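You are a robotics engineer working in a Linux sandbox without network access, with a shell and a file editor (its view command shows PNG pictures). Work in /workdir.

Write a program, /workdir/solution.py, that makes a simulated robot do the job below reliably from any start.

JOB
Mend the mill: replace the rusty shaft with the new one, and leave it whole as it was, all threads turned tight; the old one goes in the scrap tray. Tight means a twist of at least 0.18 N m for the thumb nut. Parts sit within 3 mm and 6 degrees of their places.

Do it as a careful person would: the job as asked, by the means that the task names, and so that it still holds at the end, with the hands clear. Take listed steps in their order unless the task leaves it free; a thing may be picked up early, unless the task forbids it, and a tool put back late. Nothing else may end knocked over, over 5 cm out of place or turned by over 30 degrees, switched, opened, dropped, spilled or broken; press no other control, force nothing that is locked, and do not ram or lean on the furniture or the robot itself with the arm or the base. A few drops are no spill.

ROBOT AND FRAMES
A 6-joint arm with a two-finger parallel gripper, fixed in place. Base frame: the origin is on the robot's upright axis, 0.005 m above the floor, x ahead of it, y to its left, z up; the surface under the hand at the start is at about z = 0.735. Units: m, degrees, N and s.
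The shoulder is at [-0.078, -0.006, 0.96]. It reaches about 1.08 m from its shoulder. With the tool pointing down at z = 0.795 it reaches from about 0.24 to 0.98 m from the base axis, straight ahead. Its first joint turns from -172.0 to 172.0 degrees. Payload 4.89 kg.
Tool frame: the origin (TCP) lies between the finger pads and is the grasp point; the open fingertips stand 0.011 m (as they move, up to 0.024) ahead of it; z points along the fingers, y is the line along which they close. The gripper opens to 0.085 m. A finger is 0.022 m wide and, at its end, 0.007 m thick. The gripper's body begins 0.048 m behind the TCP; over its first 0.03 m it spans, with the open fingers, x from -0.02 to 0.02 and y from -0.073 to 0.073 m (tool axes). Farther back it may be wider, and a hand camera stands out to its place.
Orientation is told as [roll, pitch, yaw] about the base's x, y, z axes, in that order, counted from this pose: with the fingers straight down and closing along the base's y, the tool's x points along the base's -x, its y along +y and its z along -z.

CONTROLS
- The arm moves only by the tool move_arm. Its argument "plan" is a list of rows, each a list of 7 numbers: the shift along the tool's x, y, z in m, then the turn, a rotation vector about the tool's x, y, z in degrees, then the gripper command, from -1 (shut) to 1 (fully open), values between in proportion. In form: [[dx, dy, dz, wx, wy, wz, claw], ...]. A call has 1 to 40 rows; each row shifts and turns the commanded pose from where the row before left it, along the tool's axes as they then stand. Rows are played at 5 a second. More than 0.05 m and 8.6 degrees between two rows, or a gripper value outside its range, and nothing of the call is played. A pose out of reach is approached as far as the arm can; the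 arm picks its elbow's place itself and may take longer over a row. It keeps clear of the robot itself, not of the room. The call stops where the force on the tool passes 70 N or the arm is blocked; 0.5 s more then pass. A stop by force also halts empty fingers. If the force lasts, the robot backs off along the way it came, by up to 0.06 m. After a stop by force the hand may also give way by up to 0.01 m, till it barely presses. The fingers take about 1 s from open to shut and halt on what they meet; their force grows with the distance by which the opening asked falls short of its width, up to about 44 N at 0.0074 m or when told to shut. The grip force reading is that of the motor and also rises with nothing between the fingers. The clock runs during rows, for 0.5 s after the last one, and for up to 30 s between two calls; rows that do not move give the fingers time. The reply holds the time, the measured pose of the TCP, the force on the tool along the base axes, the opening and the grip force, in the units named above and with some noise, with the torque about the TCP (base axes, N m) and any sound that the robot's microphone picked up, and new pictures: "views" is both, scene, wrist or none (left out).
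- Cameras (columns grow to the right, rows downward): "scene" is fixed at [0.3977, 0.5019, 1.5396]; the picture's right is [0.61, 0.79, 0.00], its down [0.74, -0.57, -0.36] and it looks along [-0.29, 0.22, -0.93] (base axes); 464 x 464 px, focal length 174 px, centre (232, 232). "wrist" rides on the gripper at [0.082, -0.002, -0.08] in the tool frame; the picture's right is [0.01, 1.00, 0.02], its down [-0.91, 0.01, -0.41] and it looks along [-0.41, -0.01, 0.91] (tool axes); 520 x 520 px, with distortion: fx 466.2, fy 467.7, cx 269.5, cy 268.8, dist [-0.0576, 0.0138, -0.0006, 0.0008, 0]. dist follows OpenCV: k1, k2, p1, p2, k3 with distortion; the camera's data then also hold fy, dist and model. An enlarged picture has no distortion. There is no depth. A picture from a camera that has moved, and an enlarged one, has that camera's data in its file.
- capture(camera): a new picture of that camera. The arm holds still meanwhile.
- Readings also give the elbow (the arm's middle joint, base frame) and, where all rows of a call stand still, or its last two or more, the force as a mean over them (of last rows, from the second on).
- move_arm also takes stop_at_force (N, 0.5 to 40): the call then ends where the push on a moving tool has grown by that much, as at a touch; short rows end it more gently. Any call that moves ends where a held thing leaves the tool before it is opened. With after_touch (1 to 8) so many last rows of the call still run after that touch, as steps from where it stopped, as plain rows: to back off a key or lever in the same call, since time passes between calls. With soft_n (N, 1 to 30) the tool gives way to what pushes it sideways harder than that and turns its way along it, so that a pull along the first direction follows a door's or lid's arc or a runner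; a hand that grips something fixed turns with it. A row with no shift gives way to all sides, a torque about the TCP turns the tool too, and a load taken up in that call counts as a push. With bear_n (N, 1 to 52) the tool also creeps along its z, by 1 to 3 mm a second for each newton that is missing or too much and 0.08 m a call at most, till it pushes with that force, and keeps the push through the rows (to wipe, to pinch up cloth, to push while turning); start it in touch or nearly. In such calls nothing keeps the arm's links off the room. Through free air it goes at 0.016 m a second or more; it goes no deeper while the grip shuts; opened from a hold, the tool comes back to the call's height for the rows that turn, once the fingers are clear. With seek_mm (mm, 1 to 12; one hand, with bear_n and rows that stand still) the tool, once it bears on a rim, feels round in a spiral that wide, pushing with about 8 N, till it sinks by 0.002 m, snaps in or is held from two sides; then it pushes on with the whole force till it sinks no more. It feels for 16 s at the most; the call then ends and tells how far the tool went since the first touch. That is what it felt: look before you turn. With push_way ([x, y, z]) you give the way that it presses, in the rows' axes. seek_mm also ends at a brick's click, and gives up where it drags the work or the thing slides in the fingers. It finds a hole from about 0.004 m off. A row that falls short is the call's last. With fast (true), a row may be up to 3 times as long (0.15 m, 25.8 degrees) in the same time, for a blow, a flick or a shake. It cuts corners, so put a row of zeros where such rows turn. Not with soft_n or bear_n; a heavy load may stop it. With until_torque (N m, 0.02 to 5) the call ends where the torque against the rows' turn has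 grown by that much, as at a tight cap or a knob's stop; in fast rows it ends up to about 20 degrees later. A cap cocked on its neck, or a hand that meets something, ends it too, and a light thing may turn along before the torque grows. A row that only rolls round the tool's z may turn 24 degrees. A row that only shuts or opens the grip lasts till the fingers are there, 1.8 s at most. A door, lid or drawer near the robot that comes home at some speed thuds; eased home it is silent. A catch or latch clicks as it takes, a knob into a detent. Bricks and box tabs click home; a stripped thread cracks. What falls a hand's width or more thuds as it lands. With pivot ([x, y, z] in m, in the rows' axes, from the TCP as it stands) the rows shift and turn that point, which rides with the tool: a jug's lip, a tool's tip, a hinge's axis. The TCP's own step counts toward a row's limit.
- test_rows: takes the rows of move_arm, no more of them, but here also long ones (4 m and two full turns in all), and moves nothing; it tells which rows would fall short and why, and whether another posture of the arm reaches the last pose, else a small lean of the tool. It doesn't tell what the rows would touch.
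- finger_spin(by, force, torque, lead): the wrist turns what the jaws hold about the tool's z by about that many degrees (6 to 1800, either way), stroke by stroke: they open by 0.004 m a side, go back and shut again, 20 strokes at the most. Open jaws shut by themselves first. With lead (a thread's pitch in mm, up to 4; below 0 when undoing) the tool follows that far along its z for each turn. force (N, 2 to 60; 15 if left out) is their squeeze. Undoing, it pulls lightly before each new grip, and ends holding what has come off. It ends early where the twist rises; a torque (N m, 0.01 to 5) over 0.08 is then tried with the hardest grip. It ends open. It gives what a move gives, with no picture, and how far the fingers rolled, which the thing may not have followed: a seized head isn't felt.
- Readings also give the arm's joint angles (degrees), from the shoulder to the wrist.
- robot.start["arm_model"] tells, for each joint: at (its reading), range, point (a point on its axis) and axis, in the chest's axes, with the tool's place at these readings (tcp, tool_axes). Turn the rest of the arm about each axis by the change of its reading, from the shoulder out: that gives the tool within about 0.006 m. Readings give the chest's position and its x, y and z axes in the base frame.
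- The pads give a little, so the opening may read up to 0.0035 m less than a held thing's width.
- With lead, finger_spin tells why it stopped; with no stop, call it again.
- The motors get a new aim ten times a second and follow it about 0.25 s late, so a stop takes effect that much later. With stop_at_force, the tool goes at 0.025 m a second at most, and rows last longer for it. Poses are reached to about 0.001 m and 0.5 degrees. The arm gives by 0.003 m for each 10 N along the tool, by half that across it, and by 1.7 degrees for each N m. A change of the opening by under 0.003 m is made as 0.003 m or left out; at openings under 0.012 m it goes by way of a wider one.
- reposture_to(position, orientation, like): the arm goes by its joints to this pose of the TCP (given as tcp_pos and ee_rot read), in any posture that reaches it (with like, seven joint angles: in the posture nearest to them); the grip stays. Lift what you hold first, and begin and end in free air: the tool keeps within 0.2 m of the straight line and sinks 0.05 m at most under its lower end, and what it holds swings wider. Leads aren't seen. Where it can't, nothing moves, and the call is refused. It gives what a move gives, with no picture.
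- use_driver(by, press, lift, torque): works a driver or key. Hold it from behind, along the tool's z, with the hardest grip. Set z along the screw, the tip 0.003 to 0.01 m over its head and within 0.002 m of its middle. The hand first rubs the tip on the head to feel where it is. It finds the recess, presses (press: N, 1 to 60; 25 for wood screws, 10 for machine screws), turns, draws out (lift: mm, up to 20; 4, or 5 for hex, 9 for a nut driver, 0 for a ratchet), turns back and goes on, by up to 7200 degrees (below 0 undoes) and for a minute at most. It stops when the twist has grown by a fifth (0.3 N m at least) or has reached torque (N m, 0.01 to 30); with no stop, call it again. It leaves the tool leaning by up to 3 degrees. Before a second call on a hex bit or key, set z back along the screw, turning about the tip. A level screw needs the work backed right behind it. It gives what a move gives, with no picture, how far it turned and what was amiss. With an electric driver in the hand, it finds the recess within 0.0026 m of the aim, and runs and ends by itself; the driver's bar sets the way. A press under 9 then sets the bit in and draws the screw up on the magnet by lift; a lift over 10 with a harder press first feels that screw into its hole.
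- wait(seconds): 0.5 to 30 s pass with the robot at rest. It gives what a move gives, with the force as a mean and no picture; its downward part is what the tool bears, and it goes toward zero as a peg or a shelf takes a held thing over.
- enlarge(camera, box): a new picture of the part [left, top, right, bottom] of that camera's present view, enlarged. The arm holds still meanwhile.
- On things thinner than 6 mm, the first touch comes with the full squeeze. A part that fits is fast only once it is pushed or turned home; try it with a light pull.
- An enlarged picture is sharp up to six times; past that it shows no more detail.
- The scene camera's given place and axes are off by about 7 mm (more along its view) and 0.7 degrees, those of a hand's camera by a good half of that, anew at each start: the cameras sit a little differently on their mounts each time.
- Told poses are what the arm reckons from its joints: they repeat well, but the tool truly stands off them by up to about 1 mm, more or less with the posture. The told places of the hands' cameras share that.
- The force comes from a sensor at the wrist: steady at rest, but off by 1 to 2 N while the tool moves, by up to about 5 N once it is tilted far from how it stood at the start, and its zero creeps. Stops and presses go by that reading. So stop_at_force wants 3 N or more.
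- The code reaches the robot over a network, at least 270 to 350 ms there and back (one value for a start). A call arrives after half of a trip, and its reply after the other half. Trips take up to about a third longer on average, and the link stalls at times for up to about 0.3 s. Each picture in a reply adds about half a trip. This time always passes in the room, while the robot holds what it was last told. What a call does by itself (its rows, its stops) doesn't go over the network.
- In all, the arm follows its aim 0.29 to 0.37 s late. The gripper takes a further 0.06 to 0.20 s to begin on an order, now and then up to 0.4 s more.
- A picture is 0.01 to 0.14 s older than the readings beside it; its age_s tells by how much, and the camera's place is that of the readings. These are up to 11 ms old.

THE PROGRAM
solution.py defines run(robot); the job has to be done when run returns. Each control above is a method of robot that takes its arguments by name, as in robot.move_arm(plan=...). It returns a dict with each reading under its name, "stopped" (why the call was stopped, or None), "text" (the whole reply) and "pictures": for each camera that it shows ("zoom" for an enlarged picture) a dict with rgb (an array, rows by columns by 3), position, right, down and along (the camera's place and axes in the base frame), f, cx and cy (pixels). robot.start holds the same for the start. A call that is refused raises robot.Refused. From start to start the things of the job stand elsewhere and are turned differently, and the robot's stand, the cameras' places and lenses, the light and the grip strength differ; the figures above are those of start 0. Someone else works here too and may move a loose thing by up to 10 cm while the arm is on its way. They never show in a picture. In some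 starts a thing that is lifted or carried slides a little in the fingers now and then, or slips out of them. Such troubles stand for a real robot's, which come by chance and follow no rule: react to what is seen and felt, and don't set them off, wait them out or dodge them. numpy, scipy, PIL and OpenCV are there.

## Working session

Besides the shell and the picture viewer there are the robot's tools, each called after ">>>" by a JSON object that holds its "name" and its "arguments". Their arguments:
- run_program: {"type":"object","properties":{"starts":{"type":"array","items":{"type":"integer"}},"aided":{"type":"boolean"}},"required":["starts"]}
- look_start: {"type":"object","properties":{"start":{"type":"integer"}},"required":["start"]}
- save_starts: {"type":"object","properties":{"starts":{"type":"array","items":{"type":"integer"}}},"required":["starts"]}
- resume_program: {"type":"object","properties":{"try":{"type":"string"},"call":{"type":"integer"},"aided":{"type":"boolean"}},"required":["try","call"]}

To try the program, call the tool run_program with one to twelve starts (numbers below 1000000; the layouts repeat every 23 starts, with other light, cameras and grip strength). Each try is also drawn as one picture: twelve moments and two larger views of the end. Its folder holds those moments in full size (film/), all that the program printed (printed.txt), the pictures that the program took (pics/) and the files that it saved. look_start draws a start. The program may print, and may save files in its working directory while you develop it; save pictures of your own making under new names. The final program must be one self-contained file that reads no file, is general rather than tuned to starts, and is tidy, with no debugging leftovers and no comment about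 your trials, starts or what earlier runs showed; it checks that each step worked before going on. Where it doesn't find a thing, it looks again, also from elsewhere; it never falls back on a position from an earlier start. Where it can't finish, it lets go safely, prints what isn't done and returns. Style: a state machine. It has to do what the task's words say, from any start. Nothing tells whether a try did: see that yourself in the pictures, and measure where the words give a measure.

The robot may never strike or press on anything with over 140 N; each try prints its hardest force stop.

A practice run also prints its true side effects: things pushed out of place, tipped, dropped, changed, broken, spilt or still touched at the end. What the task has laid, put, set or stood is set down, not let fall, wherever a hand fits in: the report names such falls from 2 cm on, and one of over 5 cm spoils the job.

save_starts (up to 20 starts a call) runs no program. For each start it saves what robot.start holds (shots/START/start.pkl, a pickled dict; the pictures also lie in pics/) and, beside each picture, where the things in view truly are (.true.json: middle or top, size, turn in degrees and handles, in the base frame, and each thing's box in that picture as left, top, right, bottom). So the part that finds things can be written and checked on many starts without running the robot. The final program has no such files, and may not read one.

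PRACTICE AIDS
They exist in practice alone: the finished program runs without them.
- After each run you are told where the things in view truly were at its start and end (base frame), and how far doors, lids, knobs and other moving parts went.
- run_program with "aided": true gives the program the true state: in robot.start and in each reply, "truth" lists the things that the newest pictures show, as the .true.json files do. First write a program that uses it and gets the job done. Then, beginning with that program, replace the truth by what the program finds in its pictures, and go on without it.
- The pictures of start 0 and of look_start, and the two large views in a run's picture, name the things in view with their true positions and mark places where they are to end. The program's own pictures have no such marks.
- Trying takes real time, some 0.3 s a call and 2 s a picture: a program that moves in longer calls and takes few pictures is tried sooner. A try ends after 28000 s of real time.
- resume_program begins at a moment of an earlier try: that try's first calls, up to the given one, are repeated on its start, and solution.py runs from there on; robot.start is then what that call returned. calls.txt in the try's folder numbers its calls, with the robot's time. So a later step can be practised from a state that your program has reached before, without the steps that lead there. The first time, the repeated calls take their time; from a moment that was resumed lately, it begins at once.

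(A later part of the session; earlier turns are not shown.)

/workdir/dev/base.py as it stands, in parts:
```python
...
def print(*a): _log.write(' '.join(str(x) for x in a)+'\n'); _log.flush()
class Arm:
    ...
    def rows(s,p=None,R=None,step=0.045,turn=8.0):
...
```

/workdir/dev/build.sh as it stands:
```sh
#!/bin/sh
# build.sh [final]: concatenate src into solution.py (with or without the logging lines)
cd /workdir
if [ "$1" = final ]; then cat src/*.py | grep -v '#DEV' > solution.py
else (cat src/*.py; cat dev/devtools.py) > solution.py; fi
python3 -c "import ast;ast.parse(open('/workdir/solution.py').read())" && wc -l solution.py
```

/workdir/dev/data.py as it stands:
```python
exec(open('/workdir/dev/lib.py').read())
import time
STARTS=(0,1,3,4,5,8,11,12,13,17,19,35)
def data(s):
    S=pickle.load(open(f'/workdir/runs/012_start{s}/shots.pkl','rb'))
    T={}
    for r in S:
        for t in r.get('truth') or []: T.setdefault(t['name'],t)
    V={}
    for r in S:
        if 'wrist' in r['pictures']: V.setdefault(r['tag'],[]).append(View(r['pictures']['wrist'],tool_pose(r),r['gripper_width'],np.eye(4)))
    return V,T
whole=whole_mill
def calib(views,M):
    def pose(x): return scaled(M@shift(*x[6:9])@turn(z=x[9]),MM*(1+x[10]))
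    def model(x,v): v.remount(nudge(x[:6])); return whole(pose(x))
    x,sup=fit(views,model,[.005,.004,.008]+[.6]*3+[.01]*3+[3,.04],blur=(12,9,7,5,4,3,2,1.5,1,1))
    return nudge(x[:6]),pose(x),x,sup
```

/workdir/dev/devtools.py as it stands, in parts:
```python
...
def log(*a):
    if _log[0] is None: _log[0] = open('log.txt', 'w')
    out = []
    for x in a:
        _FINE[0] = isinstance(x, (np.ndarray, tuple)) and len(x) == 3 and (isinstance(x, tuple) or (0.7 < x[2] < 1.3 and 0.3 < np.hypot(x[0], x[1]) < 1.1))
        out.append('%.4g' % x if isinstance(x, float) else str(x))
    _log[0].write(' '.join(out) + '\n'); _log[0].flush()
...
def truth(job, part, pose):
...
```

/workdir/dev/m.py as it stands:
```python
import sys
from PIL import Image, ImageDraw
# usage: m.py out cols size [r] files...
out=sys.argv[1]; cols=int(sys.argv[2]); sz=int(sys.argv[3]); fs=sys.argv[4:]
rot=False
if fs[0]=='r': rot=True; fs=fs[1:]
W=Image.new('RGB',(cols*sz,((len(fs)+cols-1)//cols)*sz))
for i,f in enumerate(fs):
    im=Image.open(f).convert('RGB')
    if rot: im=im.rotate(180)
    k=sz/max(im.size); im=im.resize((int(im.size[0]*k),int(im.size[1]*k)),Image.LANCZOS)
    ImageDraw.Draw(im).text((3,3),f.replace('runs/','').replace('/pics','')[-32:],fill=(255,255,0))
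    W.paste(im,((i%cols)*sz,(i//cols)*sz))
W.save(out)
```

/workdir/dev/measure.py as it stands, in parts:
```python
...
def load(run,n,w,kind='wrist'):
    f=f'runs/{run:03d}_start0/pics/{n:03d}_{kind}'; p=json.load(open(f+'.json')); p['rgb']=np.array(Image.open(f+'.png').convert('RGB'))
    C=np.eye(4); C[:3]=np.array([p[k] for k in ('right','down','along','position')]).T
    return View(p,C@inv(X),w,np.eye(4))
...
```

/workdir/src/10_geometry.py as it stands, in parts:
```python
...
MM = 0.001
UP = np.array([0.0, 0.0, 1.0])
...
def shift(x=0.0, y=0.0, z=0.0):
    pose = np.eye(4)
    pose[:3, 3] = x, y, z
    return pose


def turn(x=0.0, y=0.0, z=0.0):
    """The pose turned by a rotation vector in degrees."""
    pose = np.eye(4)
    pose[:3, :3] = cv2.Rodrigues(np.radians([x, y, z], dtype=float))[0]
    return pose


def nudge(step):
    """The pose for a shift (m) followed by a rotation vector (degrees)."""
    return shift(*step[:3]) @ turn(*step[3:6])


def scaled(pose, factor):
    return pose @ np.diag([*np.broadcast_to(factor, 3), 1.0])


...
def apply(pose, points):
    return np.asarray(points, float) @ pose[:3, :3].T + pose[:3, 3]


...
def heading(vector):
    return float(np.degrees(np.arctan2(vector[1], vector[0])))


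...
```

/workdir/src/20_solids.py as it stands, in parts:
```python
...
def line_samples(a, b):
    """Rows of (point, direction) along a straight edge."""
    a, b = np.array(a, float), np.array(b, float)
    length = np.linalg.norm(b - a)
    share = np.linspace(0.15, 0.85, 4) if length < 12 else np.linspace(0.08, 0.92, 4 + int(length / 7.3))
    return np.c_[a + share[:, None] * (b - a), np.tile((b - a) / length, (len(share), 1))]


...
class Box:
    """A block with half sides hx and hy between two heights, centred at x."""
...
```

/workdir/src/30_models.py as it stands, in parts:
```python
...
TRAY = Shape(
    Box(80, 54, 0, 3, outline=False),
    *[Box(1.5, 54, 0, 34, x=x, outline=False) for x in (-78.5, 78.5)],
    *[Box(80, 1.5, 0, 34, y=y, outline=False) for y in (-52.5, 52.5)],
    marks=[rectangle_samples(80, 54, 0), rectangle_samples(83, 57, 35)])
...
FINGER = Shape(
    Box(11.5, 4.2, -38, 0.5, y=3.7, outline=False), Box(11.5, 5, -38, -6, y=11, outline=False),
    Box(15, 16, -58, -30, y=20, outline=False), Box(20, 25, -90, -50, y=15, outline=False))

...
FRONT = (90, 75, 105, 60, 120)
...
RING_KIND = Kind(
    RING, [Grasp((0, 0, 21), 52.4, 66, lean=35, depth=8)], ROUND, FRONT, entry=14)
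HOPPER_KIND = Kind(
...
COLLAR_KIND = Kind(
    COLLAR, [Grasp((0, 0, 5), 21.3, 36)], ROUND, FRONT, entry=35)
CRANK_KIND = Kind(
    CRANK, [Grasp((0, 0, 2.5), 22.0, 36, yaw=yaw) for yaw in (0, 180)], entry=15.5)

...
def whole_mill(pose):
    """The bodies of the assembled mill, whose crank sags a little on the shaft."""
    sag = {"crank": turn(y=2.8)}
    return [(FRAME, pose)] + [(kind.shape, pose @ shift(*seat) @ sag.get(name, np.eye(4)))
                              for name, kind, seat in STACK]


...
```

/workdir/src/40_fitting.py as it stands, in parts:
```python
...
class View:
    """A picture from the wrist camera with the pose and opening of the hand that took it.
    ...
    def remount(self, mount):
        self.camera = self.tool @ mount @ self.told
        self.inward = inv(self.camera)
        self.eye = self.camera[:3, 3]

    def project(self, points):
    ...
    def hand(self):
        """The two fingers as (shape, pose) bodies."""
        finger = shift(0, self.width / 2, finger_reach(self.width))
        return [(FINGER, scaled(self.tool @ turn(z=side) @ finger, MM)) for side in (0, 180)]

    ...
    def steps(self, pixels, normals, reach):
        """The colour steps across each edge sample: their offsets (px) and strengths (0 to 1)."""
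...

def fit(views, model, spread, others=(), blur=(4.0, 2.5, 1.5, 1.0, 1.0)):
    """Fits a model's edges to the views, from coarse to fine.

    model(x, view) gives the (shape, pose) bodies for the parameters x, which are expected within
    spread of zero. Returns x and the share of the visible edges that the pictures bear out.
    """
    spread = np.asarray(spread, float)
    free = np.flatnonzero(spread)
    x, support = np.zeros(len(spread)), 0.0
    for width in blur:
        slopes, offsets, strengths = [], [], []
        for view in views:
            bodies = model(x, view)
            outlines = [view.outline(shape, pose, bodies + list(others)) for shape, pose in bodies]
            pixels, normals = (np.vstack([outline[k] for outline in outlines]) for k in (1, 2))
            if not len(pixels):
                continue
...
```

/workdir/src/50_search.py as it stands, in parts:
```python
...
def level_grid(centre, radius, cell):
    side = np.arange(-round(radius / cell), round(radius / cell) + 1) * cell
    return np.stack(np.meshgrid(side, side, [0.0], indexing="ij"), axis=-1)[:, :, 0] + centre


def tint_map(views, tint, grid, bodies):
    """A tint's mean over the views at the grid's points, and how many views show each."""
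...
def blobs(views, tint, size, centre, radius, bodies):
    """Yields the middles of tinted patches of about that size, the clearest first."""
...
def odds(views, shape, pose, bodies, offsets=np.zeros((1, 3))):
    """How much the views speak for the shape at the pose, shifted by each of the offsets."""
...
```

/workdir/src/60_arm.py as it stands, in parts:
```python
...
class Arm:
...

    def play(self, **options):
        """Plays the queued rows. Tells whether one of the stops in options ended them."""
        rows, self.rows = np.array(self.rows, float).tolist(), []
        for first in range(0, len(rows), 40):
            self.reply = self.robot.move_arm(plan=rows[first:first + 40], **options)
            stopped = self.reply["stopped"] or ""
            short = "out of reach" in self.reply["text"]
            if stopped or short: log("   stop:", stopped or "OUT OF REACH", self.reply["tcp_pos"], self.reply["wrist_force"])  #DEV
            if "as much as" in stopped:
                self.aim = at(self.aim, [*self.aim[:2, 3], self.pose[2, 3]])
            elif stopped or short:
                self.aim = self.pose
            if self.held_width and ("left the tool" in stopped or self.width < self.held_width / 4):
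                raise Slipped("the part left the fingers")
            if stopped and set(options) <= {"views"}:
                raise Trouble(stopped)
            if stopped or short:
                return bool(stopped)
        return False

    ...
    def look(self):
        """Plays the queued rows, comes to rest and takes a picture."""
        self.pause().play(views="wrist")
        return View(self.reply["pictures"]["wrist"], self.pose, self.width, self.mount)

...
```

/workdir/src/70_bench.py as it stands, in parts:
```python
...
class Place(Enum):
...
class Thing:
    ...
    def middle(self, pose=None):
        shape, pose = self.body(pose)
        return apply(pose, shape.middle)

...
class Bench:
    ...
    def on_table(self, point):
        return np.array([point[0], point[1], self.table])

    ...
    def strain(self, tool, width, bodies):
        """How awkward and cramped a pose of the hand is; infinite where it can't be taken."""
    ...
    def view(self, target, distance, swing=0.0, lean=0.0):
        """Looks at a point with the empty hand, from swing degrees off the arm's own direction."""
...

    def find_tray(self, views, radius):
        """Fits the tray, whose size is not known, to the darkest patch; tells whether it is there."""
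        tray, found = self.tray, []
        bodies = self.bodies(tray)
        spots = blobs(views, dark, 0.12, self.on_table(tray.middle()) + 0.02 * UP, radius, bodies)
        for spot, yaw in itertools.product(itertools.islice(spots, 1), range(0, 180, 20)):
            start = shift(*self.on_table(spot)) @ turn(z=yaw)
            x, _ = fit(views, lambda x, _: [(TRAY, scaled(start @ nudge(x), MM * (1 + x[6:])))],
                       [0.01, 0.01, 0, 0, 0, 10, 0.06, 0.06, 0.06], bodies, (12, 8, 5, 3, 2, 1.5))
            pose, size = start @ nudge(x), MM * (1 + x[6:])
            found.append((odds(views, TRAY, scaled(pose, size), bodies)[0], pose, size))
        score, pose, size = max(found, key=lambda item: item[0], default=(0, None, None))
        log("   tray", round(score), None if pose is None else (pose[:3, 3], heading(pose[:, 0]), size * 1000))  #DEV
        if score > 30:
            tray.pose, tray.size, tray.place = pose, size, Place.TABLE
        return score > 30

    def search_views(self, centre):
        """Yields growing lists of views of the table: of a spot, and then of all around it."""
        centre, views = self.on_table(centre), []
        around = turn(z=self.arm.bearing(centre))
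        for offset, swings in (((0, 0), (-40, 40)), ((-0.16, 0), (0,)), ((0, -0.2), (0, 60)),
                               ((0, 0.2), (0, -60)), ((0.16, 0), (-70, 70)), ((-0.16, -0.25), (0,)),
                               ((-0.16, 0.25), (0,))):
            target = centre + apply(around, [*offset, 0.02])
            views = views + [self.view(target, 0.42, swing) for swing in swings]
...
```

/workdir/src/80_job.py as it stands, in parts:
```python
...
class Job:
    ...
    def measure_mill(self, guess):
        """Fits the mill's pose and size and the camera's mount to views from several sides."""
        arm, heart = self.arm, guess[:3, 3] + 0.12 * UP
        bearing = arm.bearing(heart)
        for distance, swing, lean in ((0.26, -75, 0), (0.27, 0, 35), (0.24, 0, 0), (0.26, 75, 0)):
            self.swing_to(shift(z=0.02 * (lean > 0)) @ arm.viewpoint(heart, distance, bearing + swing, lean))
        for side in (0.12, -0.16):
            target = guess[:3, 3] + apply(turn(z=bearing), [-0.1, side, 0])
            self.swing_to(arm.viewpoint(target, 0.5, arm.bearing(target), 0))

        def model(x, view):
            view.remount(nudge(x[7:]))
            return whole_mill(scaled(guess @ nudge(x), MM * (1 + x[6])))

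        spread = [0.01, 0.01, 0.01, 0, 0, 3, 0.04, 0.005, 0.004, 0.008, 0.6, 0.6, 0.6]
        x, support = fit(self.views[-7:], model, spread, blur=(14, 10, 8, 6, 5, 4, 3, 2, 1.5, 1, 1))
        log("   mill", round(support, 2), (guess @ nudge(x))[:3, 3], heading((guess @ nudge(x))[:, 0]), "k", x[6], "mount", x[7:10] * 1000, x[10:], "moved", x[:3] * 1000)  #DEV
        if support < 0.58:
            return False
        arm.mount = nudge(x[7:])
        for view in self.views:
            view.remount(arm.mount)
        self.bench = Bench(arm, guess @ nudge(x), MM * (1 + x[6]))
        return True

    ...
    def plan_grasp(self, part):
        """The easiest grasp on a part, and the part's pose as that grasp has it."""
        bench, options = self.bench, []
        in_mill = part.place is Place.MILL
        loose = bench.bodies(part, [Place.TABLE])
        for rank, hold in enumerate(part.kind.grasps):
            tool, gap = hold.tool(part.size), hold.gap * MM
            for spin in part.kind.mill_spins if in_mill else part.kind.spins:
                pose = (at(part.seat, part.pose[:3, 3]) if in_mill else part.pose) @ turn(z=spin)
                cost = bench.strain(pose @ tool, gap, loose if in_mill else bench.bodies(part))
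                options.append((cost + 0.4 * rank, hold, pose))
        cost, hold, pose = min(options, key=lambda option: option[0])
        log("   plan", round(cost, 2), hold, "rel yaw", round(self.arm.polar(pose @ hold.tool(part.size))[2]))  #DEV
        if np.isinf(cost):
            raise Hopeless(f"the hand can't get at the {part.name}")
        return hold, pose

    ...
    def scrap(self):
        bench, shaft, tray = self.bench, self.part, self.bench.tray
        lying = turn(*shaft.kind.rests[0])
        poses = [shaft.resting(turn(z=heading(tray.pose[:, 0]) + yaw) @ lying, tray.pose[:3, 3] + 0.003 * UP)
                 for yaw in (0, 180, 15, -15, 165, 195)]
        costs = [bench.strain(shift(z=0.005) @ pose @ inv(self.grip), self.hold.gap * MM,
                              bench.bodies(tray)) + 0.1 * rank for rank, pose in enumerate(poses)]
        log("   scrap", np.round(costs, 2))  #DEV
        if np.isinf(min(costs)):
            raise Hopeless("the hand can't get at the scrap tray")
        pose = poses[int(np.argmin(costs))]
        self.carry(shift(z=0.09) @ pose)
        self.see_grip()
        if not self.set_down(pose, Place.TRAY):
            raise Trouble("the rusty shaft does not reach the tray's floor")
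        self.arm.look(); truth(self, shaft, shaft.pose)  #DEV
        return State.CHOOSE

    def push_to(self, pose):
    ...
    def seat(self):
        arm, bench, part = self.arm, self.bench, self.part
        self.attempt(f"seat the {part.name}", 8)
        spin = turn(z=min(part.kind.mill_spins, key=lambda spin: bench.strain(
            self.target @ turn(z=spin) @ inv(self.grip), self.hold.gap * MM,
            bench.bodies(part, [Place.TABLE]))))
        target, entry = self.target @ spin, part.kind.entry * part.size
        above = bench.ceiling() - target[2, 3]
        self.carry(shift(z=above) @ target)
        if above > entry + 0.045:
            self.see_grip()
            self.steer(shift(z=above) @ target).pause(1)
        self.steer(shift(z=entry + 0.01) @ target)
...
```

View /tmp/m.png

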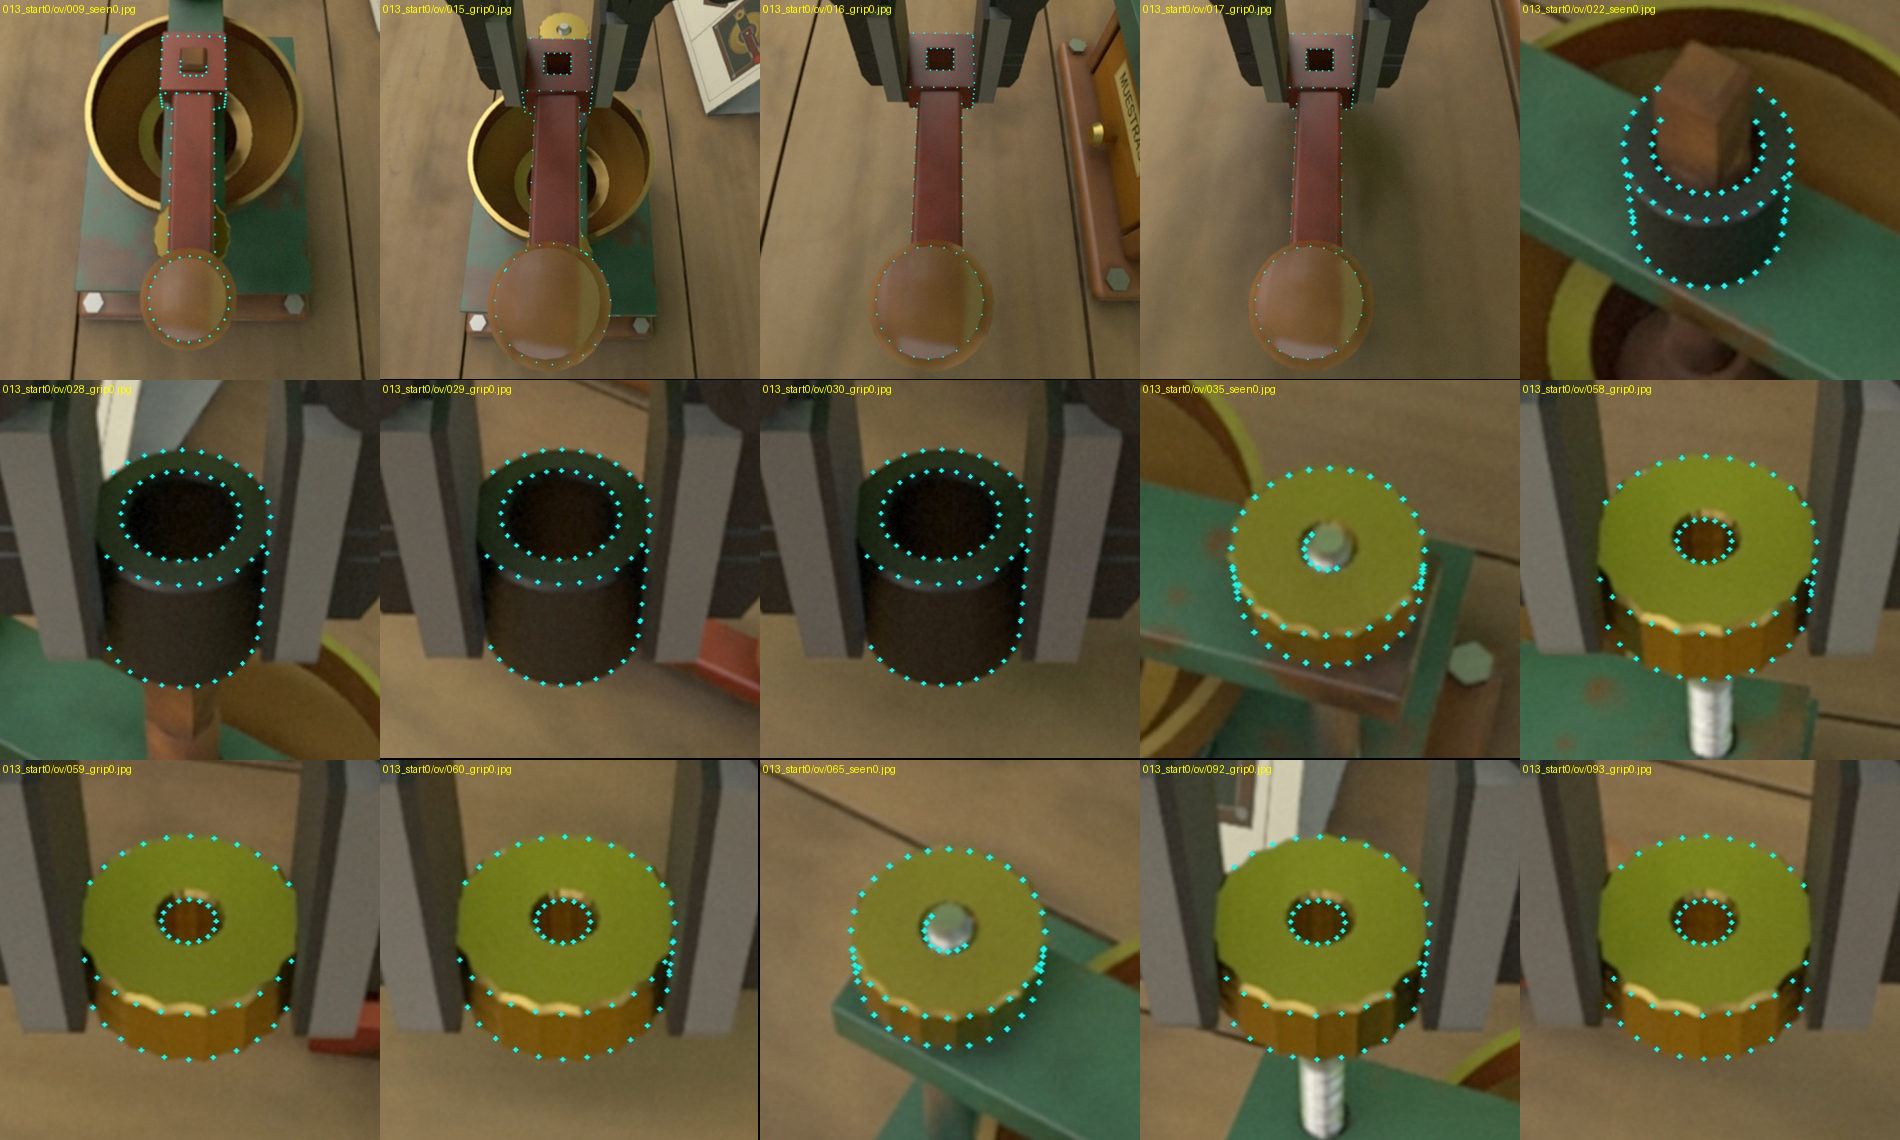

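```bash
cd /workdir && cat > /tmp/c.py <<'E'
exec(open('/workdir/dev/data.py').read())
C=pickle.load(open('/workdir/dev/calib.pkl','rb'))
L={'far':(((-11,0,-8),(-11,0,-30)),(0,1,0)),'tip':(((7,0,0),(-7,0,0)),(0,1,0)),'pad':(((11,1.6,-4),(11,1.6,-30)),(0,1,0)),'end':(((11,1.5,0),(11,6,0)),(0,0,1)),'out':(((11,7,-2),(11,7,-30)),(0,1,0))}
R=[]
for s in STARTS:
    V,T=data(s); mo,M=C[s]; vs=V['sweep']+V['table']+V['calib']; [v.remount(mo) for v in vs]; row=[]
    for n,(ab,d) in L.items():
        for side in (0,1):
            out=[]
            for v in vs:
                v.width=.085; po=v.hand()[side][1]; S=line_samples(*ab); px=v.project(apply(po,S[:,:3])); al=v.project(apply(po,S[:,:3]+.1*S[:,3:]))-px; al/=np.linalg.norm(al,axis=1,keepdims=True); nr=al[:,::-1]*[1,-1]
                ok=np.all((px>6)&(px<513),1)
                if not ok.any(): continue
                g=((v.project(apply(po,S[:,:3]+d))-px)*nr).sum(1); o,st=v.steps(px,nr,4)
                out+=list((o[np.arange(len(o)),st.argmax(1)]/g)[ok])
            row.append(np.median(out) if out else np.nan)
    print('%2d'%s,np.round(row,2)); R.append(row)
print(list(L)); print(np.nanmean(R,0),np.nanstd(R,0))
E
python3 /tmp/c.py
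```

```text
 0 [ 0.8   0.29  0.25 -0.19  0.59  0.41  0.43 -0.13  0.27 -0.11]
 1 [ 0.08  0.09 -0.04  0.18 -0.24  0.35 -0.02 -0.04 -0.47  0.13]
 3 [ 0.27  0.31  0.04  0.21 -0.02 -1.   -0.1  -0.18 -0.22  0.13]
 4 [ 0.7  -0.24  0.51 -0.26   nan  0.14  0.36  0.35   nan -0.05]
 5 [ 0.42  0.57 -0.04  0.33  0.12 -0.78  0.51 -0.57 -0.03 -0.4 ]
 8 [  nan  0.22  0.57  0.46  0.27   nan  0.08 -0.26   nan  0.13]
11 [ 0.52  0.48  0.07  0.06  0.52  0.21 -0.04  0.02  0.22 -0.13]
12 [ 0.79 -0.1   0.31 -0.41  0.63  0.39  1.07  0.41  0.41 -0.02]
13 [ 0.2   0.57  0.42  0.61  0.05 -0.81 -0.19 -0.37 -0.15  0.01]
17 [ 0.12  0.56  0.2   0.55 -0.17 -0.82  0.08  0.16 -0.5   0.13]
19 [ 0.89  0.13  0.34 -0.16  0.66  0.1   0.45 -0.47  0.49 -0.17]
35 [ 0.8   0.84  0.17 -0.84  0.46  0.09 -1.5  -0.47  0.28 -0.04]
['far', 'tip', 'pad', 'end', 'out']
[ 0.507  0.309  0.233  0.044  0.261 -0.158  0.095 -0.13   0.032 -0.033] [0.291 0.299 0.197 0.416 0.315 0.539 0.587 0.306 0.337 0.153]
```

```bash
cd /workdir && cat > dev/ed.py <<'E'
def sub(f,*pairs):
    import glob
    f=glob.glob(f'/workdir/src/{f}*')[0] if not f.startswith('/') else f
    s=open(f).read()
    for a,b in zip(pairs[::2],pairs[1::2]):
        assert s.count(a)==1,(s.count(a),a)
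        s=s.replace(a,b)
    open(f,'w').write(s)
def method(f,name,text):
    """replace def name (with its body) by text"""
    import glob,re
    f=glob.glob(f'/workdir/src/{f}*')[0]; L=open(f).read().split('\n')
    idx=[i for i,l in enumerate(L) if re.match(r'\s*def '+name+r'\(',l)]; assert len(idx)==1,(name,idx)
    i=idx[0]; ind=len(L[i])-len(L[i].lstrip()); j=i+1
    while j<len(L) and (not L[j].strip() or len(L[j])-len(L[j].lstrip())>ind): j+=1
    while not L[j-1].strip(): j-=1
    if text: L[i:j]=text.strip('\n').split('\n')
    else: del L[i:j+1+(ind==0)]
    open(f,'w').write('\n'.join(L))
E
python3 - <<'E'
import sys; sys.path.insert(0,'/workdir/dev'); sys.dont_write_bytecode=True
from ed import *
sub('30','''    Box(11.5, 4.2, -38, 0.5, y=3.7, outline=False), Box(11.5, 5, -38, -6, y=11, outline=False),
    Box(15, 16, -58, -30, y=20, outline=False), Box(20, 25, -90, -50, y=15, outline=False))''','''    Box(11, 3.3, -38, 0, y=3.7, outline=False), Box(10, 5, -38, -6, y=11, outline=False),
    Box(15, 16, -58, -30, y=20, outline=False), Box(20, 25, -90, -50, y=15, outline=False),
    marks=[line_samples((-11, 0.4, -8), (-11, 0.4, -30)), line_samples((7, 0.15, 0), (-7, 0.15, 0)),
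           line_samples((11, 1.5, 0), (11, 6, 0)), line_samples((11, 7, -2), (11, 7, -26))])''',
'ROUND, FRONT, entry=14','ROUND, (90, 80, 100), entry=14',
'22.0, 36','21.6, 36','21.3, 36','20.9, 36')
sub('80','''            return whole_mill(scaled(guess @ nudge(x), MM * (1 + x[6])))''','''            return whole_mill(scaled(guess @ nudge(x), MM * (1 + x[6]))) + view.hand()''',
'''                options.append((cost + 0.4 * rank, hold, pose))''','''                cost += 0.4 * rank + in_mill * abs(spin - part.kind.mill_spins[0]) / 30
                options.append((cost, hold, pose))''',
'''key=lambda spin: bench.strain(
''','''key=lambda spin: abs(spin - part.kind.mill_spins[0]) / 30 + bench.strain(
''',
'''        self.arm.look(); truth(self, shaft, shaft.pose)  #DEV
''','''        self.arm.look(); truth(self, shaft, shaft.pose)  #DEV
        survey_parts(self)  #DEV
''')
sub('60','''log("   stop:", stopped or "OUT OF REACH", self.reply["tcp_pos"], self.reply["wrist_force"])''','''"as much as" in stopped or log("   stop:", stopped[:90] or "OUT OF REACH", self.reply["tcp_pos"], self.reply["wrist_force"])''')
sub('40','shift(0, self.width / 2,','shift(0, min(self.width, 0.085) / 2,')
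sub('/workdir/dev/data.py','return whole(pose(x))','return whole(pose(x))+v.hand()')
E
cat >> dev/devtools.py <<'E'
def survey_parts(job):
    b = job.bench; out = []
    for p in b.parts[1:]:
        if p.name == 'left nut': continue
        for sw, ln in ((-90, 15), (90, 15)):
            b.view(p.middle(), .25, sw, ln); out.append(job.arm.reply)
    pickle.dump(dict(replies=out, mount=job.arm.mount, mill=b.mill, size=b.size, things=[(t.name, t.pose, t.size, t.place.name) for t in b.things]), open('parts.pkl', 'wb'))
E
cat > /tmp/c2.py <<'E'
exec(open('/workdir/dev/data.py').read())
C={}
for s in STARTS:
    V,T=data(s); h=T['brass hopper']; t=time.time()
    M=shift(*h['centre'][:2],.735)@turn(z=h['yaw'])
    mo,po,x,sup=calib(V['calib']+V['table'],M); k=1+x[10]
    print(s,'sup %.2f'%sup,'mount',x[:3]*1000,x[3:6],'dxy',x[6:8]*1000,'tab %.4f'%po[2,3],T['new shaft']['foot_top_z'],'yaw %.2f k %.4f'%(x[9],k),[v.width for v in V['calib']])
    C[s]=(mo,po)
pickle.dump(C,open('/workdir/dev/calib.pkl','wb'))
E
python3 /tmp/c2.py; python3 /tmp/c.py | tail -1; dev/build.sh; python3 dev/m.py /tmp/m.png 4 400 r $(ls runs/013_start0/pics/*wrist.png | head -9 | tail -8)
```

```text
0 sup 0.70 mount [-3.477 -0.183  7.338] [0.046 0.286 0.185] dxy [ 0.039 -0.422] tab 0.7345 [0.735, 0.853] yaw -0.32 k 1.0037 [0.0851, 0.0851, 0.0851, 0.0851]
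1 sup 0.63 mount [-3.731  0.858  4.127] [ 0.255 -1.     0.103] dxy [0.483 0.745] tab 0.7331 [0.733, 0.853] yaw 0.62 k 1.0218 [0.0852, 0.0852, 0.0852, 0.0852]
3 sup 0.74 mount [ 4.196  0.825 -2.089] [-0.32   0.406 -0.035] dxy [1.05  0.148] tab 0.7372 [0.737, 0.853] yaw -0.18 k 0.9906 [0.0853, 0.0853, 0.0853, 0.0853]
4 sup 0.72 mount [-5.62  -1.915  6.596] [-0.108 -0.273  0.027] dxy [-1.004  0.213] tab 0.7461 [0.747, 0.864] yaw -0.27 k 0.9938 [0.0851, 0.0851, 0.0851, 0.0851]
5 sup 0.70 mount [  1.767  -0.531 -11.804] [ 0.219 -0.186  0.139] dxy [ 0.163 -0.345] tab 0.7347 [0.734, 0.855] yaw 0.05 k 1.0258 [0.085, 0.085, 0.085, 0.085]
8 sup 0.73 mount [-1.741  0.508  9.169] [ 0.438  0.106 -0.1  ] dxy [-0.273  0.214] tab 0.7341 [0.733, 0.853] yaw 0.49 k 1.0207 [0.0852, 0.0852, 0.0852, 0.0852]
11 sup 0.76 mount [-3.561  2.632  3.181] [ 0.335  0.021 -0.252] dxy [ 0.37  -0.161] tab 0.7420 [0.742, 0.857] yaw -0.31 k 0.9792 [0.0852, 0.0852, 0.0852, 0.0852]
12 sup 0.75 mount [-2.656 -2.622  4.018] [ 0.115  0.386 -0.05 ] dxy [-0.892  0.166] tab 0.7371 [0.737, 0.855] yaw -0.06 k 1.0042 [0.0851, 0.0851, 0.0851, 0.0851]
13 sup 0.70 mount [-1.017 -0.038  1.919] [0.065 0.297 0.522] dxy [ 1.062 -0.99 ] tab 0.7436 [0.744, 0.857] yaw -0.13 k 0.9615 [0.0853, 0.0853, 0.0853, 0.0853]
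17 sup 0.67 mount [-0.335 -3.238  8.405] [-0.22   0.197  0.278] dxy [0.22  0.766] tab 0.7484 [0.748, 0.861] yaw -0.17 k 0.9615 [0.0851, 0.0851, 0.0851, 0.0851]
19 sup 0.74 mount [ 0.787  1.447 -3.554] [-0.019  0.187 -0.334] dxy [0.665 0.177] tab 0.7457 [0.746, 0.858] yaw 0.18 k 0.9535 [0.0852, 0.0852, 0.0852, 0.0852]
35 sup 0.73 mount [-0.656 -0.608  0.595] [ 0.048 -0.02  -0.343] dxy [0.41  0.021] tab 0.7364 [0.737, 0.855] yaw 0.03 k 1.0022 [0.0853, 0.0853, 0.0853, 0.0853]
[ 0.434  0.35   0.183  0.116  0.201 -0.176  0.083 -0.044  0.022 -0.053] [0.14  0.09  0.226 0.163 0.188 0.596 0.587 0.254 0.105 0.137]
1531 solution.py
```

View /tmp/m.png

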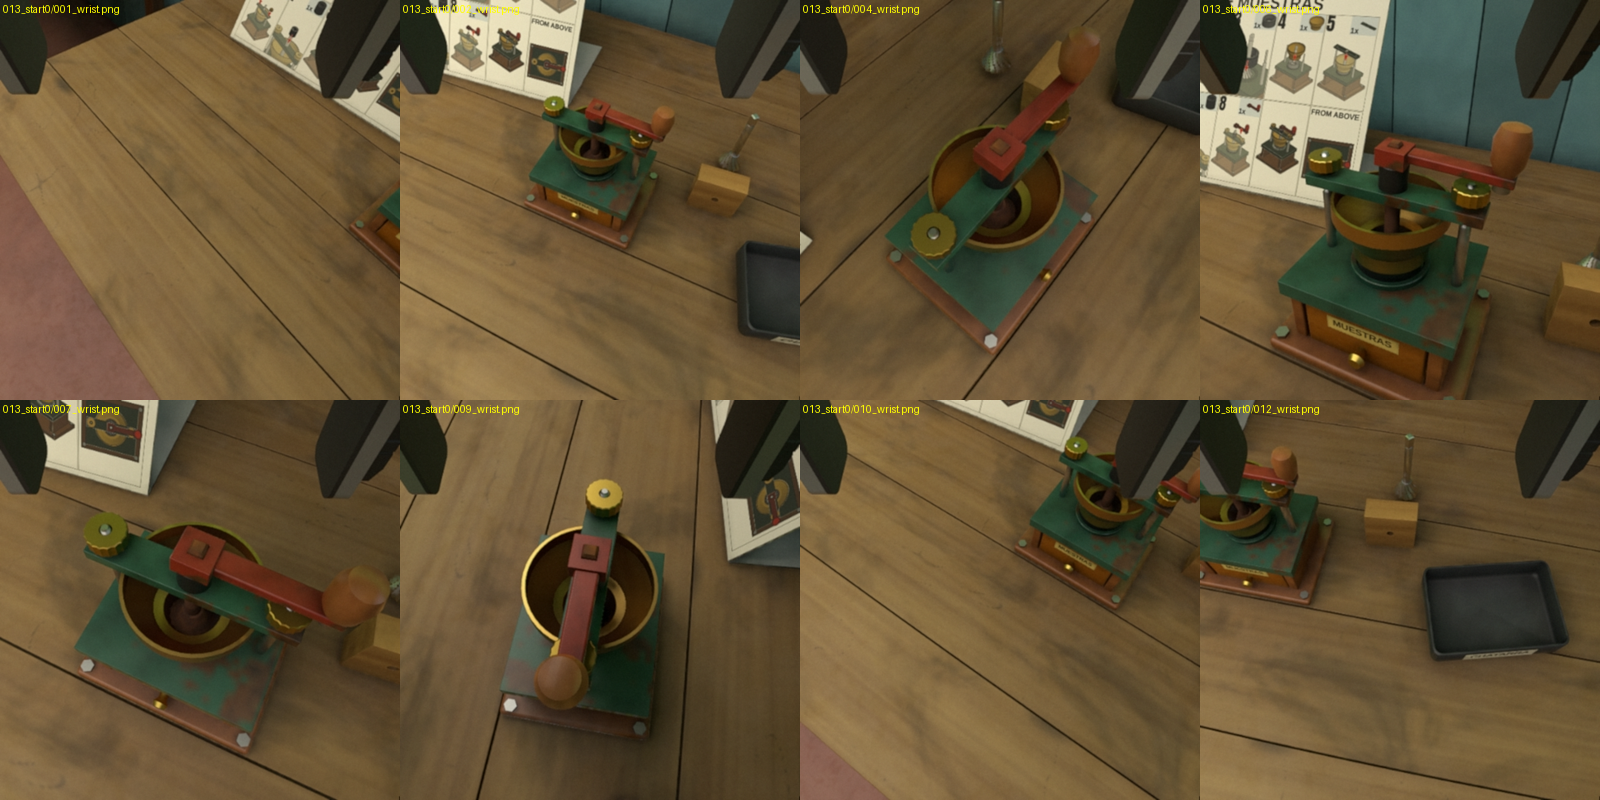

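```bash
cd /workdir && cat > /tmp/p.py <<'E'
import sys; sys.path.insert(0,'/workdir/dev'); sys.dont_write_bytecode=True
from ed import *
sub('40','blur=(4.0, 2.5, 1.5, 1.0, 1.0)):','blur=(4.0, 2.5, 1.5, 1.0, 1.0), start=0.0):','x, support = np.zeros(len(spread)), 0.0','x, support = start + np.zeros(len(spread)), 0.0')
sub('80','''MM * (1 + x[6]))) + view.hand()''','''MM * (1 + x[6])))''',
'''        x, support = fit(self.views[-7:], model, spread, blur=(14, 10, 8, 6, 5, 4, 3, 2, 1.5, 1, 1))
''','''        x, _ = fit(self.views[-7:], model, spread, blur=(14, 10, 8, 6, 5, 4, 3, 2, 1.5, 1))
        x, support = fit(self.views[-7:], lambda x, view: model(x, view) + view.hand(), spread,
                         blur=(1.5, 1, 1), start=x)
''')
sub('60','''            self.reply = self.robot.move_arm(plan=rows[first:first + 40], **options)
''','''            last = first + 40 >= len(rows)
            self.reply = self.robot.move_arm(plan=rows[first:first + 40], **options,
                                             views=views if last else "none")
''','def play(self, **options):','def play(self, views="none", **options):','stopped and set(options) <= {"views"}','stopped and not options',
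'''        return View(self.reply["pictures"]["wrist"], self.pose''','''        pictures = self.reply["pictures"] or self.robot.capture(camera="wrist")["pictures"]
        return View(pictures["wrist"], self.pose''')
method('70','find_tray','''
    def find_tray(self, views, radius):
        """Fits the tray, whose size is not known, to the darkest patch; tells whether it is there."""
        tray, found = self.tray, []
        bodies = self.bodies(tray)
        centre = self.on_table(tray.middle()) + 0.017 * UP
        for spot in itertools.islice(blobs(views, dark, 0.12, centre, radius, bodies), 1):
            grid = level_grid(spot, 0.13, 0.004)
            level = ndimage.uniform_filter(tint_map(views, dark, grid, bodies)[0], 3)
            patches, _ = ndimage.label(ndimage.binary_opening(level > level.max() / 2, iterations=5))
            cells = grid[patches == patches[len(grid) // 2, len(grid) // 2]]
            middle, sides, yaw = cv2.minAreaRect(cells[:, :2].astype(np.float32))
            start = shift(*middle, self.table) @ turn(z=yaw + 90 * (sides[1] > sides[0]))
            for stretch in itertools.product((-0.06, 0.06), (-0.08, 0.04), (-0.12, 0.02)):
                x, _ = fit(views, lambda x, _: [(TRAY, scaled(start @ nudge(x), MM * (1 + x[6:])))],
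                           [0.01, 0.01, 0, 0, 0, 6, 0.06, 0.06, 0.08], bodies, (5, 4, 3, 2, 1.5),
                           np.append(np.zeros(6), stretch))
                pose, size = start @ nudge(x), MM * (1 + x[6:])
                found.append((odds(views, TRAY, scaled(pose, size), bodies)[0], pose, size))
        score, pose, size = max(found, key=lambda item: item[0], default=(0, None, None))
        log("   tray", round(score), None if pose is None else (pose[:3, 3], heading(pose[:, 0]), size * 1000))  #DEV
        if score > 30:
            tray.pose, tray.size, tray.place = pose, size, Place.TABLE
        return score > 30
''')
E
python3 /tmp/p.py && dev/build.sh
```

```text
1543 solution.py
```

>>> {"name": "run_program", "arguments": {"starts": [0,1,4,12,13,17], "aided": true}}

```text
start 0: the program ran to its end; ended at 435 s after 143 calls; force stops 0; side effects: mill shaft old is still touched; picture: runs/014_start0/film.png
truly, at the start (base frame, m): new shaft middle [0.465, 0.733, 0.794], turned -84.0 degrees; ring burr middle [0.242, 0.732, 0.82], turned -38.0 degrees; brass hopper middle [0.242, 0.732, 0.848], turned -38.0 degrees; bridge bar middle [0.242, 0.732, 0.876], turned -38.0 degrees; mill crank middle [0.273, 0.708, 0.92], turned -38.0 degrees; thumb nut middle [0.198, 0.766, 0.887], turned 176.0 degrees; rusty shaft middle [0.242, 0.732, 0.856], turned -38.0 degrees; scrap tray top [0.47, 0.51, 0.738], turned -23.0 degrees
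truly, at the end (base frame, m): new shaft middle [0.465, 0.733, 0.794], turned -84.0 degrees; ring burr middle [0.302, 0.493, 0.746], turned -39.0 degrees; brass hopper middle [0.091, 0.657, 0.758], turned -37.0 degrees; bridge bar middle [0.077, 0.507, 0.739], turned -38.0 degrees; mill crank middle [0.198, 0.583, 0.757], turned -37.0 degrees; rusty shaft middle [0.241, 0.734, 1.044], turned -38.0 degrees; scrap tray top [0.47, 0.51, 0.738], turned -23.0 degrees; wooden block middle [0.41, 0.674, 0.769], turned -33.0 degrees
scrap: the hand can't get at the scrap tray
Not done.

start 1: the program ran to its end; ended at 412 s after 132 calls; force stops 0; side effects: mill shaft old is still touched; picture: runs/014_start1/film.png
truly, at the start (base frame, m): ring burr middle [0.688, 0.238, 0.82], turned -94.0 degrees; brass hopper middle [0.688, 0.238, 0.848], turned -94.0 degrees; bridge bar middle [0.688, 0.237, 0.876], turned -94.0 degrees; spacer collar middle [0.688, 0.237, 0.891], turned -94.0 degrees; mill crank middle [0.686, 0.198, 0.922], turned -94.0 degrees; thumb nut middle [0.692, 0.294, 0.889], turned -138.0 degrees; thumb nut middle [0.684, 0.181, 0.889], turned 134.0 degrees; rusty shaft middle [0.688, 0.237, 0.857], turned -94.0 degrees; scrap tray top [0.617, -0.073, 0.736], turned -77.0 degrees
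truly, at the end (base frame, m): new shaft middle [0.766, 0.22, 0.793], turned 170.0 degrees; ring burr middle [0.435, 0.387, 0.745], turned -94.0 degrees; brass hopper middle [0.538, 0.342, 0.756], turned -95.0 degrees; bridge bar middle [0.418, 0.237, 0.737], turned -94.0 degrees; mill crank middle [0.539, 0.207, 0.755], turned -94.0 degrees; rusty shaft middle [0.688, 0.238, 1.042], turned -94.0 degrees; scrap tray top [0.617, -0.073, 0.736], turned -77.0 degrees; grounds box middle [0.674, 0.239, 0.767], turned -94.0 degrees; wooden block middle [0.752, 0.05, 0.748], turned -112.0 degrees
scrap: the hand can't get at the scrap tray
Not done.

start 4: the program ran to its end; ended at 324 s after 101 calls; force stops 0; side effects: none; picture: runs/014_start4/film.png
truly, at the start (base frame, m): new shaft middle [0.442, 0.497, 0.805], turned 130.0 degrees; brass hopper middle [0.451, 0.616, 0.859], turned -49.0 degrees; bridge bar middle [0.451, 0.616, 0.886], turned -49.0 degrees; mill crank middle [0.476, 0.587, 0.93], turned -49.0 degrees; thumb nut middle [0.415, 0.658, 0.897], turned -49.0 degrees; scrap tray top [0.612, 0.347, 0.75], turned -31.0 degrees; scrap tray middle [0.612, 0.347, 0.764], turned -31.0 degrees; wooden block middle [0.681, 0.476, 0.761], turned -26.0 degrees
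truly, at the end (base frame, m): new shaft middle [0.442, 0.497, 0.805], turned 130.0 degrees; ring burr middle [0.451, 0.616, 0.832], turned -49.0 degrees; brass hopper middle [0.451, 0.616, 0.859], turned -49.0 degrees; bridge bar middle [0.451, 0.616, 0.886], turned -49.0 degrees; thumb nut middle [0.415, 0.658, 0.903], turned 87.0 degrees; rusty shaft middle [0.451, 0.616, 0.867], turned -49.0 degrees; scrap tray top [0.612, 0.347, 0.75], turned -31.0 degrees; grounds box middle [0.441, 0.607, 0.781], turned -49.0 degrees; leaflet middle [0.496, 0.937, 0.875], turned -60.0 degrees; wooden block middle [0.681, 0.476, 0.761], turned -26.0 degrees
lift: the left nut is stuck
Not done.
withdraw: stopped in row 3: the held thing left the tool; the commanded pose is now the measured one

start 12: the program ran to its end; ended at 434 s after 149 calls; force stops 0; side effects: mill shaft old is still touched; picture: runs/014_start12/film.png
truly, at the start (base frame, m): new shaft middle [0.66, 0.736, 0.796], turned 156.0 degrees; ring burr middle [0.541, 0.692, 0.823], turned -51.0 degrees; brass hopper middle [0.541, 0.692, 0.85], turned -51.0 degrees; bridge bar middle [0.541, 0.692, 0.878], turned -51.0 degrees; spacer collar middle [0.541, 0.692, 0.893], turned -51.0 degrees; mill crank middle [0.565, 0.662, 0.923], turned -51.0 degrees; thumb nut middle [0.576, 0.649, 0.89], turned -38.0 degrees; rusty shaft middle [0.541, 0.692, 0.859], turned -51.0 degrees; scrap tray top [0.739, 0.405, 0.741], turned -43.0 degrees
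truly, at the end (base frame, m): new shaft middle [0.66, 0.736, 0.796], turned 156.0 degrees; ring burr middle [0.378, 0.678, 0.749], turned -51.0 degrees; brass hopper middle [0.556, 0.499, 0.761], turned -50.0 degrees; bridge bar middle [0.331, 0.513, 0.742], turned -51.0 degrees; mill crank middle [0.45, 0.574, 0.759], turned -51.0 degrees; rusty shaft middle [0.541, 0.693, 1.044], turned -51.0 degrees; scrap tray top [0.739, 0.405, 0.741], turned -43.0 degrees; grounds box middle [0.53, 0.684, 0.772], turned -51.0 degrees; wooden block middle [0.744, 0.628, 0.772], turned 45.0 degrees
scrap: the hand can't get at the scrap tray
Not done.

start 13: the program ran to its end; ended at 195 s after 58 calls; force stops 0; side effects: mill nut was turned back after it was tightened; picture: runs/014_start13/film.png
truly, at the start (base frame, m): new shaft middle [0.367, 0.702, 0.8], turned 6.0 degrees; brass hopper middle [0.309, 0.636, 0.852], turned -44.0 degrees; bridge bar middle [0.309, 0.636, 0.879], turned -44.0 degrees; mill crank middle [0.335, 0.61, 0.921], turned -44.0 degrees; thumb nut middle [0.271, 0.673, 0.89], turned 103.0 degrees; scrap tray top [0.517, 0.392, 0.747], turned -34.0 degrees; scrap tray middle [0.517, 0.392, 0.76], turned -34.0 degrees
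truly, at the end (base frame, m): new shaft middle [0.367, 0.702, 0.8], turned 6.0 degrees; ring burr middle [0.309, 0.636, 0.826], turned -44.0 degrees; brass hopper middle [0.309, 0.636, 0.852], turned -44.0 degrees; bridge bar middle [0.309, 0.635, 0.879], turned -44.0 degrees; thumb nut middle [0.271, 0.673, 0.89], turned 103.0 degrees; thumb nut middle [0.347, 0.599, 0.895], turned 16.0 degrees; rusty shaft middle [0.309, 0.636, 0.86], turned -44.0 degrees; scrap tray top [0.517, 0.392, 0.747], turned -34.0 degrees; grounds box middle [0.3, 0.626, 0.777], turned -44.0 degrees; wooden block middle [0.464, 0.565, 0.758], turned -31.0 degrees; scrap tray middle [0.517, 0.392, 0.76], turned -34.0 degrees; leaflet middle [0.386, 0.968, 0.868], turned -49.0 degrees
lift: the right nut is stuck
Not done.
withdraw: stopped in row 3: the held thing left the tool; the commanded pose is now the measured one

start 17: the program ran to its end; ended at 116 s after 22 calls; force stops 0; side effects: none; picture: runs/014_start17/film.png
truly, at the start (base frame, m): new shaft middle [0.664, 0.62, 0.804], turned 113.0 degrees; ring burr middle [0.424, 0.711, 0.83], turned -48.0 degrees; brass hopper middle [0.423, 0.711, 0.856], turned -48.0 degrees; bridge bar middle [0.423, 0.711, 0.883], turned -48.0 degrees; spacer collar middle [0.423, 0.711, 0.897], turned -48.0 degrees; mill crank middle [0.448, 0.684, 0.926], turned -48.0 degrees; thumb nut middle [0.388, 0.751, 0.893], turned -48.0 degrees; thumb nut middle [0.459, 0.671, 0.895], turned 153.0 degrees; rusty shaft middle [0.423, 0.711, 0.864], turned -48.0 degrees; scrap tray top [0.629, 0.426, 0.751], turned -32.0 degrees; scrap tray middle [0.629, 0.426, 0.766], turned -32.0 degrees; wooden block middle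 [0.547, 0.618, 0.762], turned -58.0 degrees
truly, at the end (base frame, m): new shaft middle [0.664, 0.62, 0.804], turned 113.0 degrees; ring burr middle [0.424, 0.711, 0.83], turned -48.0 degrees; brass hopper middle [0.423, 0.711, 0.856], turned -48.0 degrees; bridge bar middle [0.423, 0.711, 0.883], turned -48.0 degrees; spacer collar middle [0.423, 0.711, 0.897], turned -48.0 degrees; mill crank middle [0.448, 0.684, 0.926], turned -48.0 degrees; thumb nut middle [0.388, 0.751, 0.893], turned -48.0 degrees; thumb nut middle [0.459, 0.671, 0.895], turned 153.0 degrees; rusty shaft middle [0.423, 0.711, 0.864], turned -48.0 degrees; scrap tray top [0.629, 0.426, 0.751], turned -32.0 degrees
find_mill: the mill is nowhere to be seen
Not done.
```

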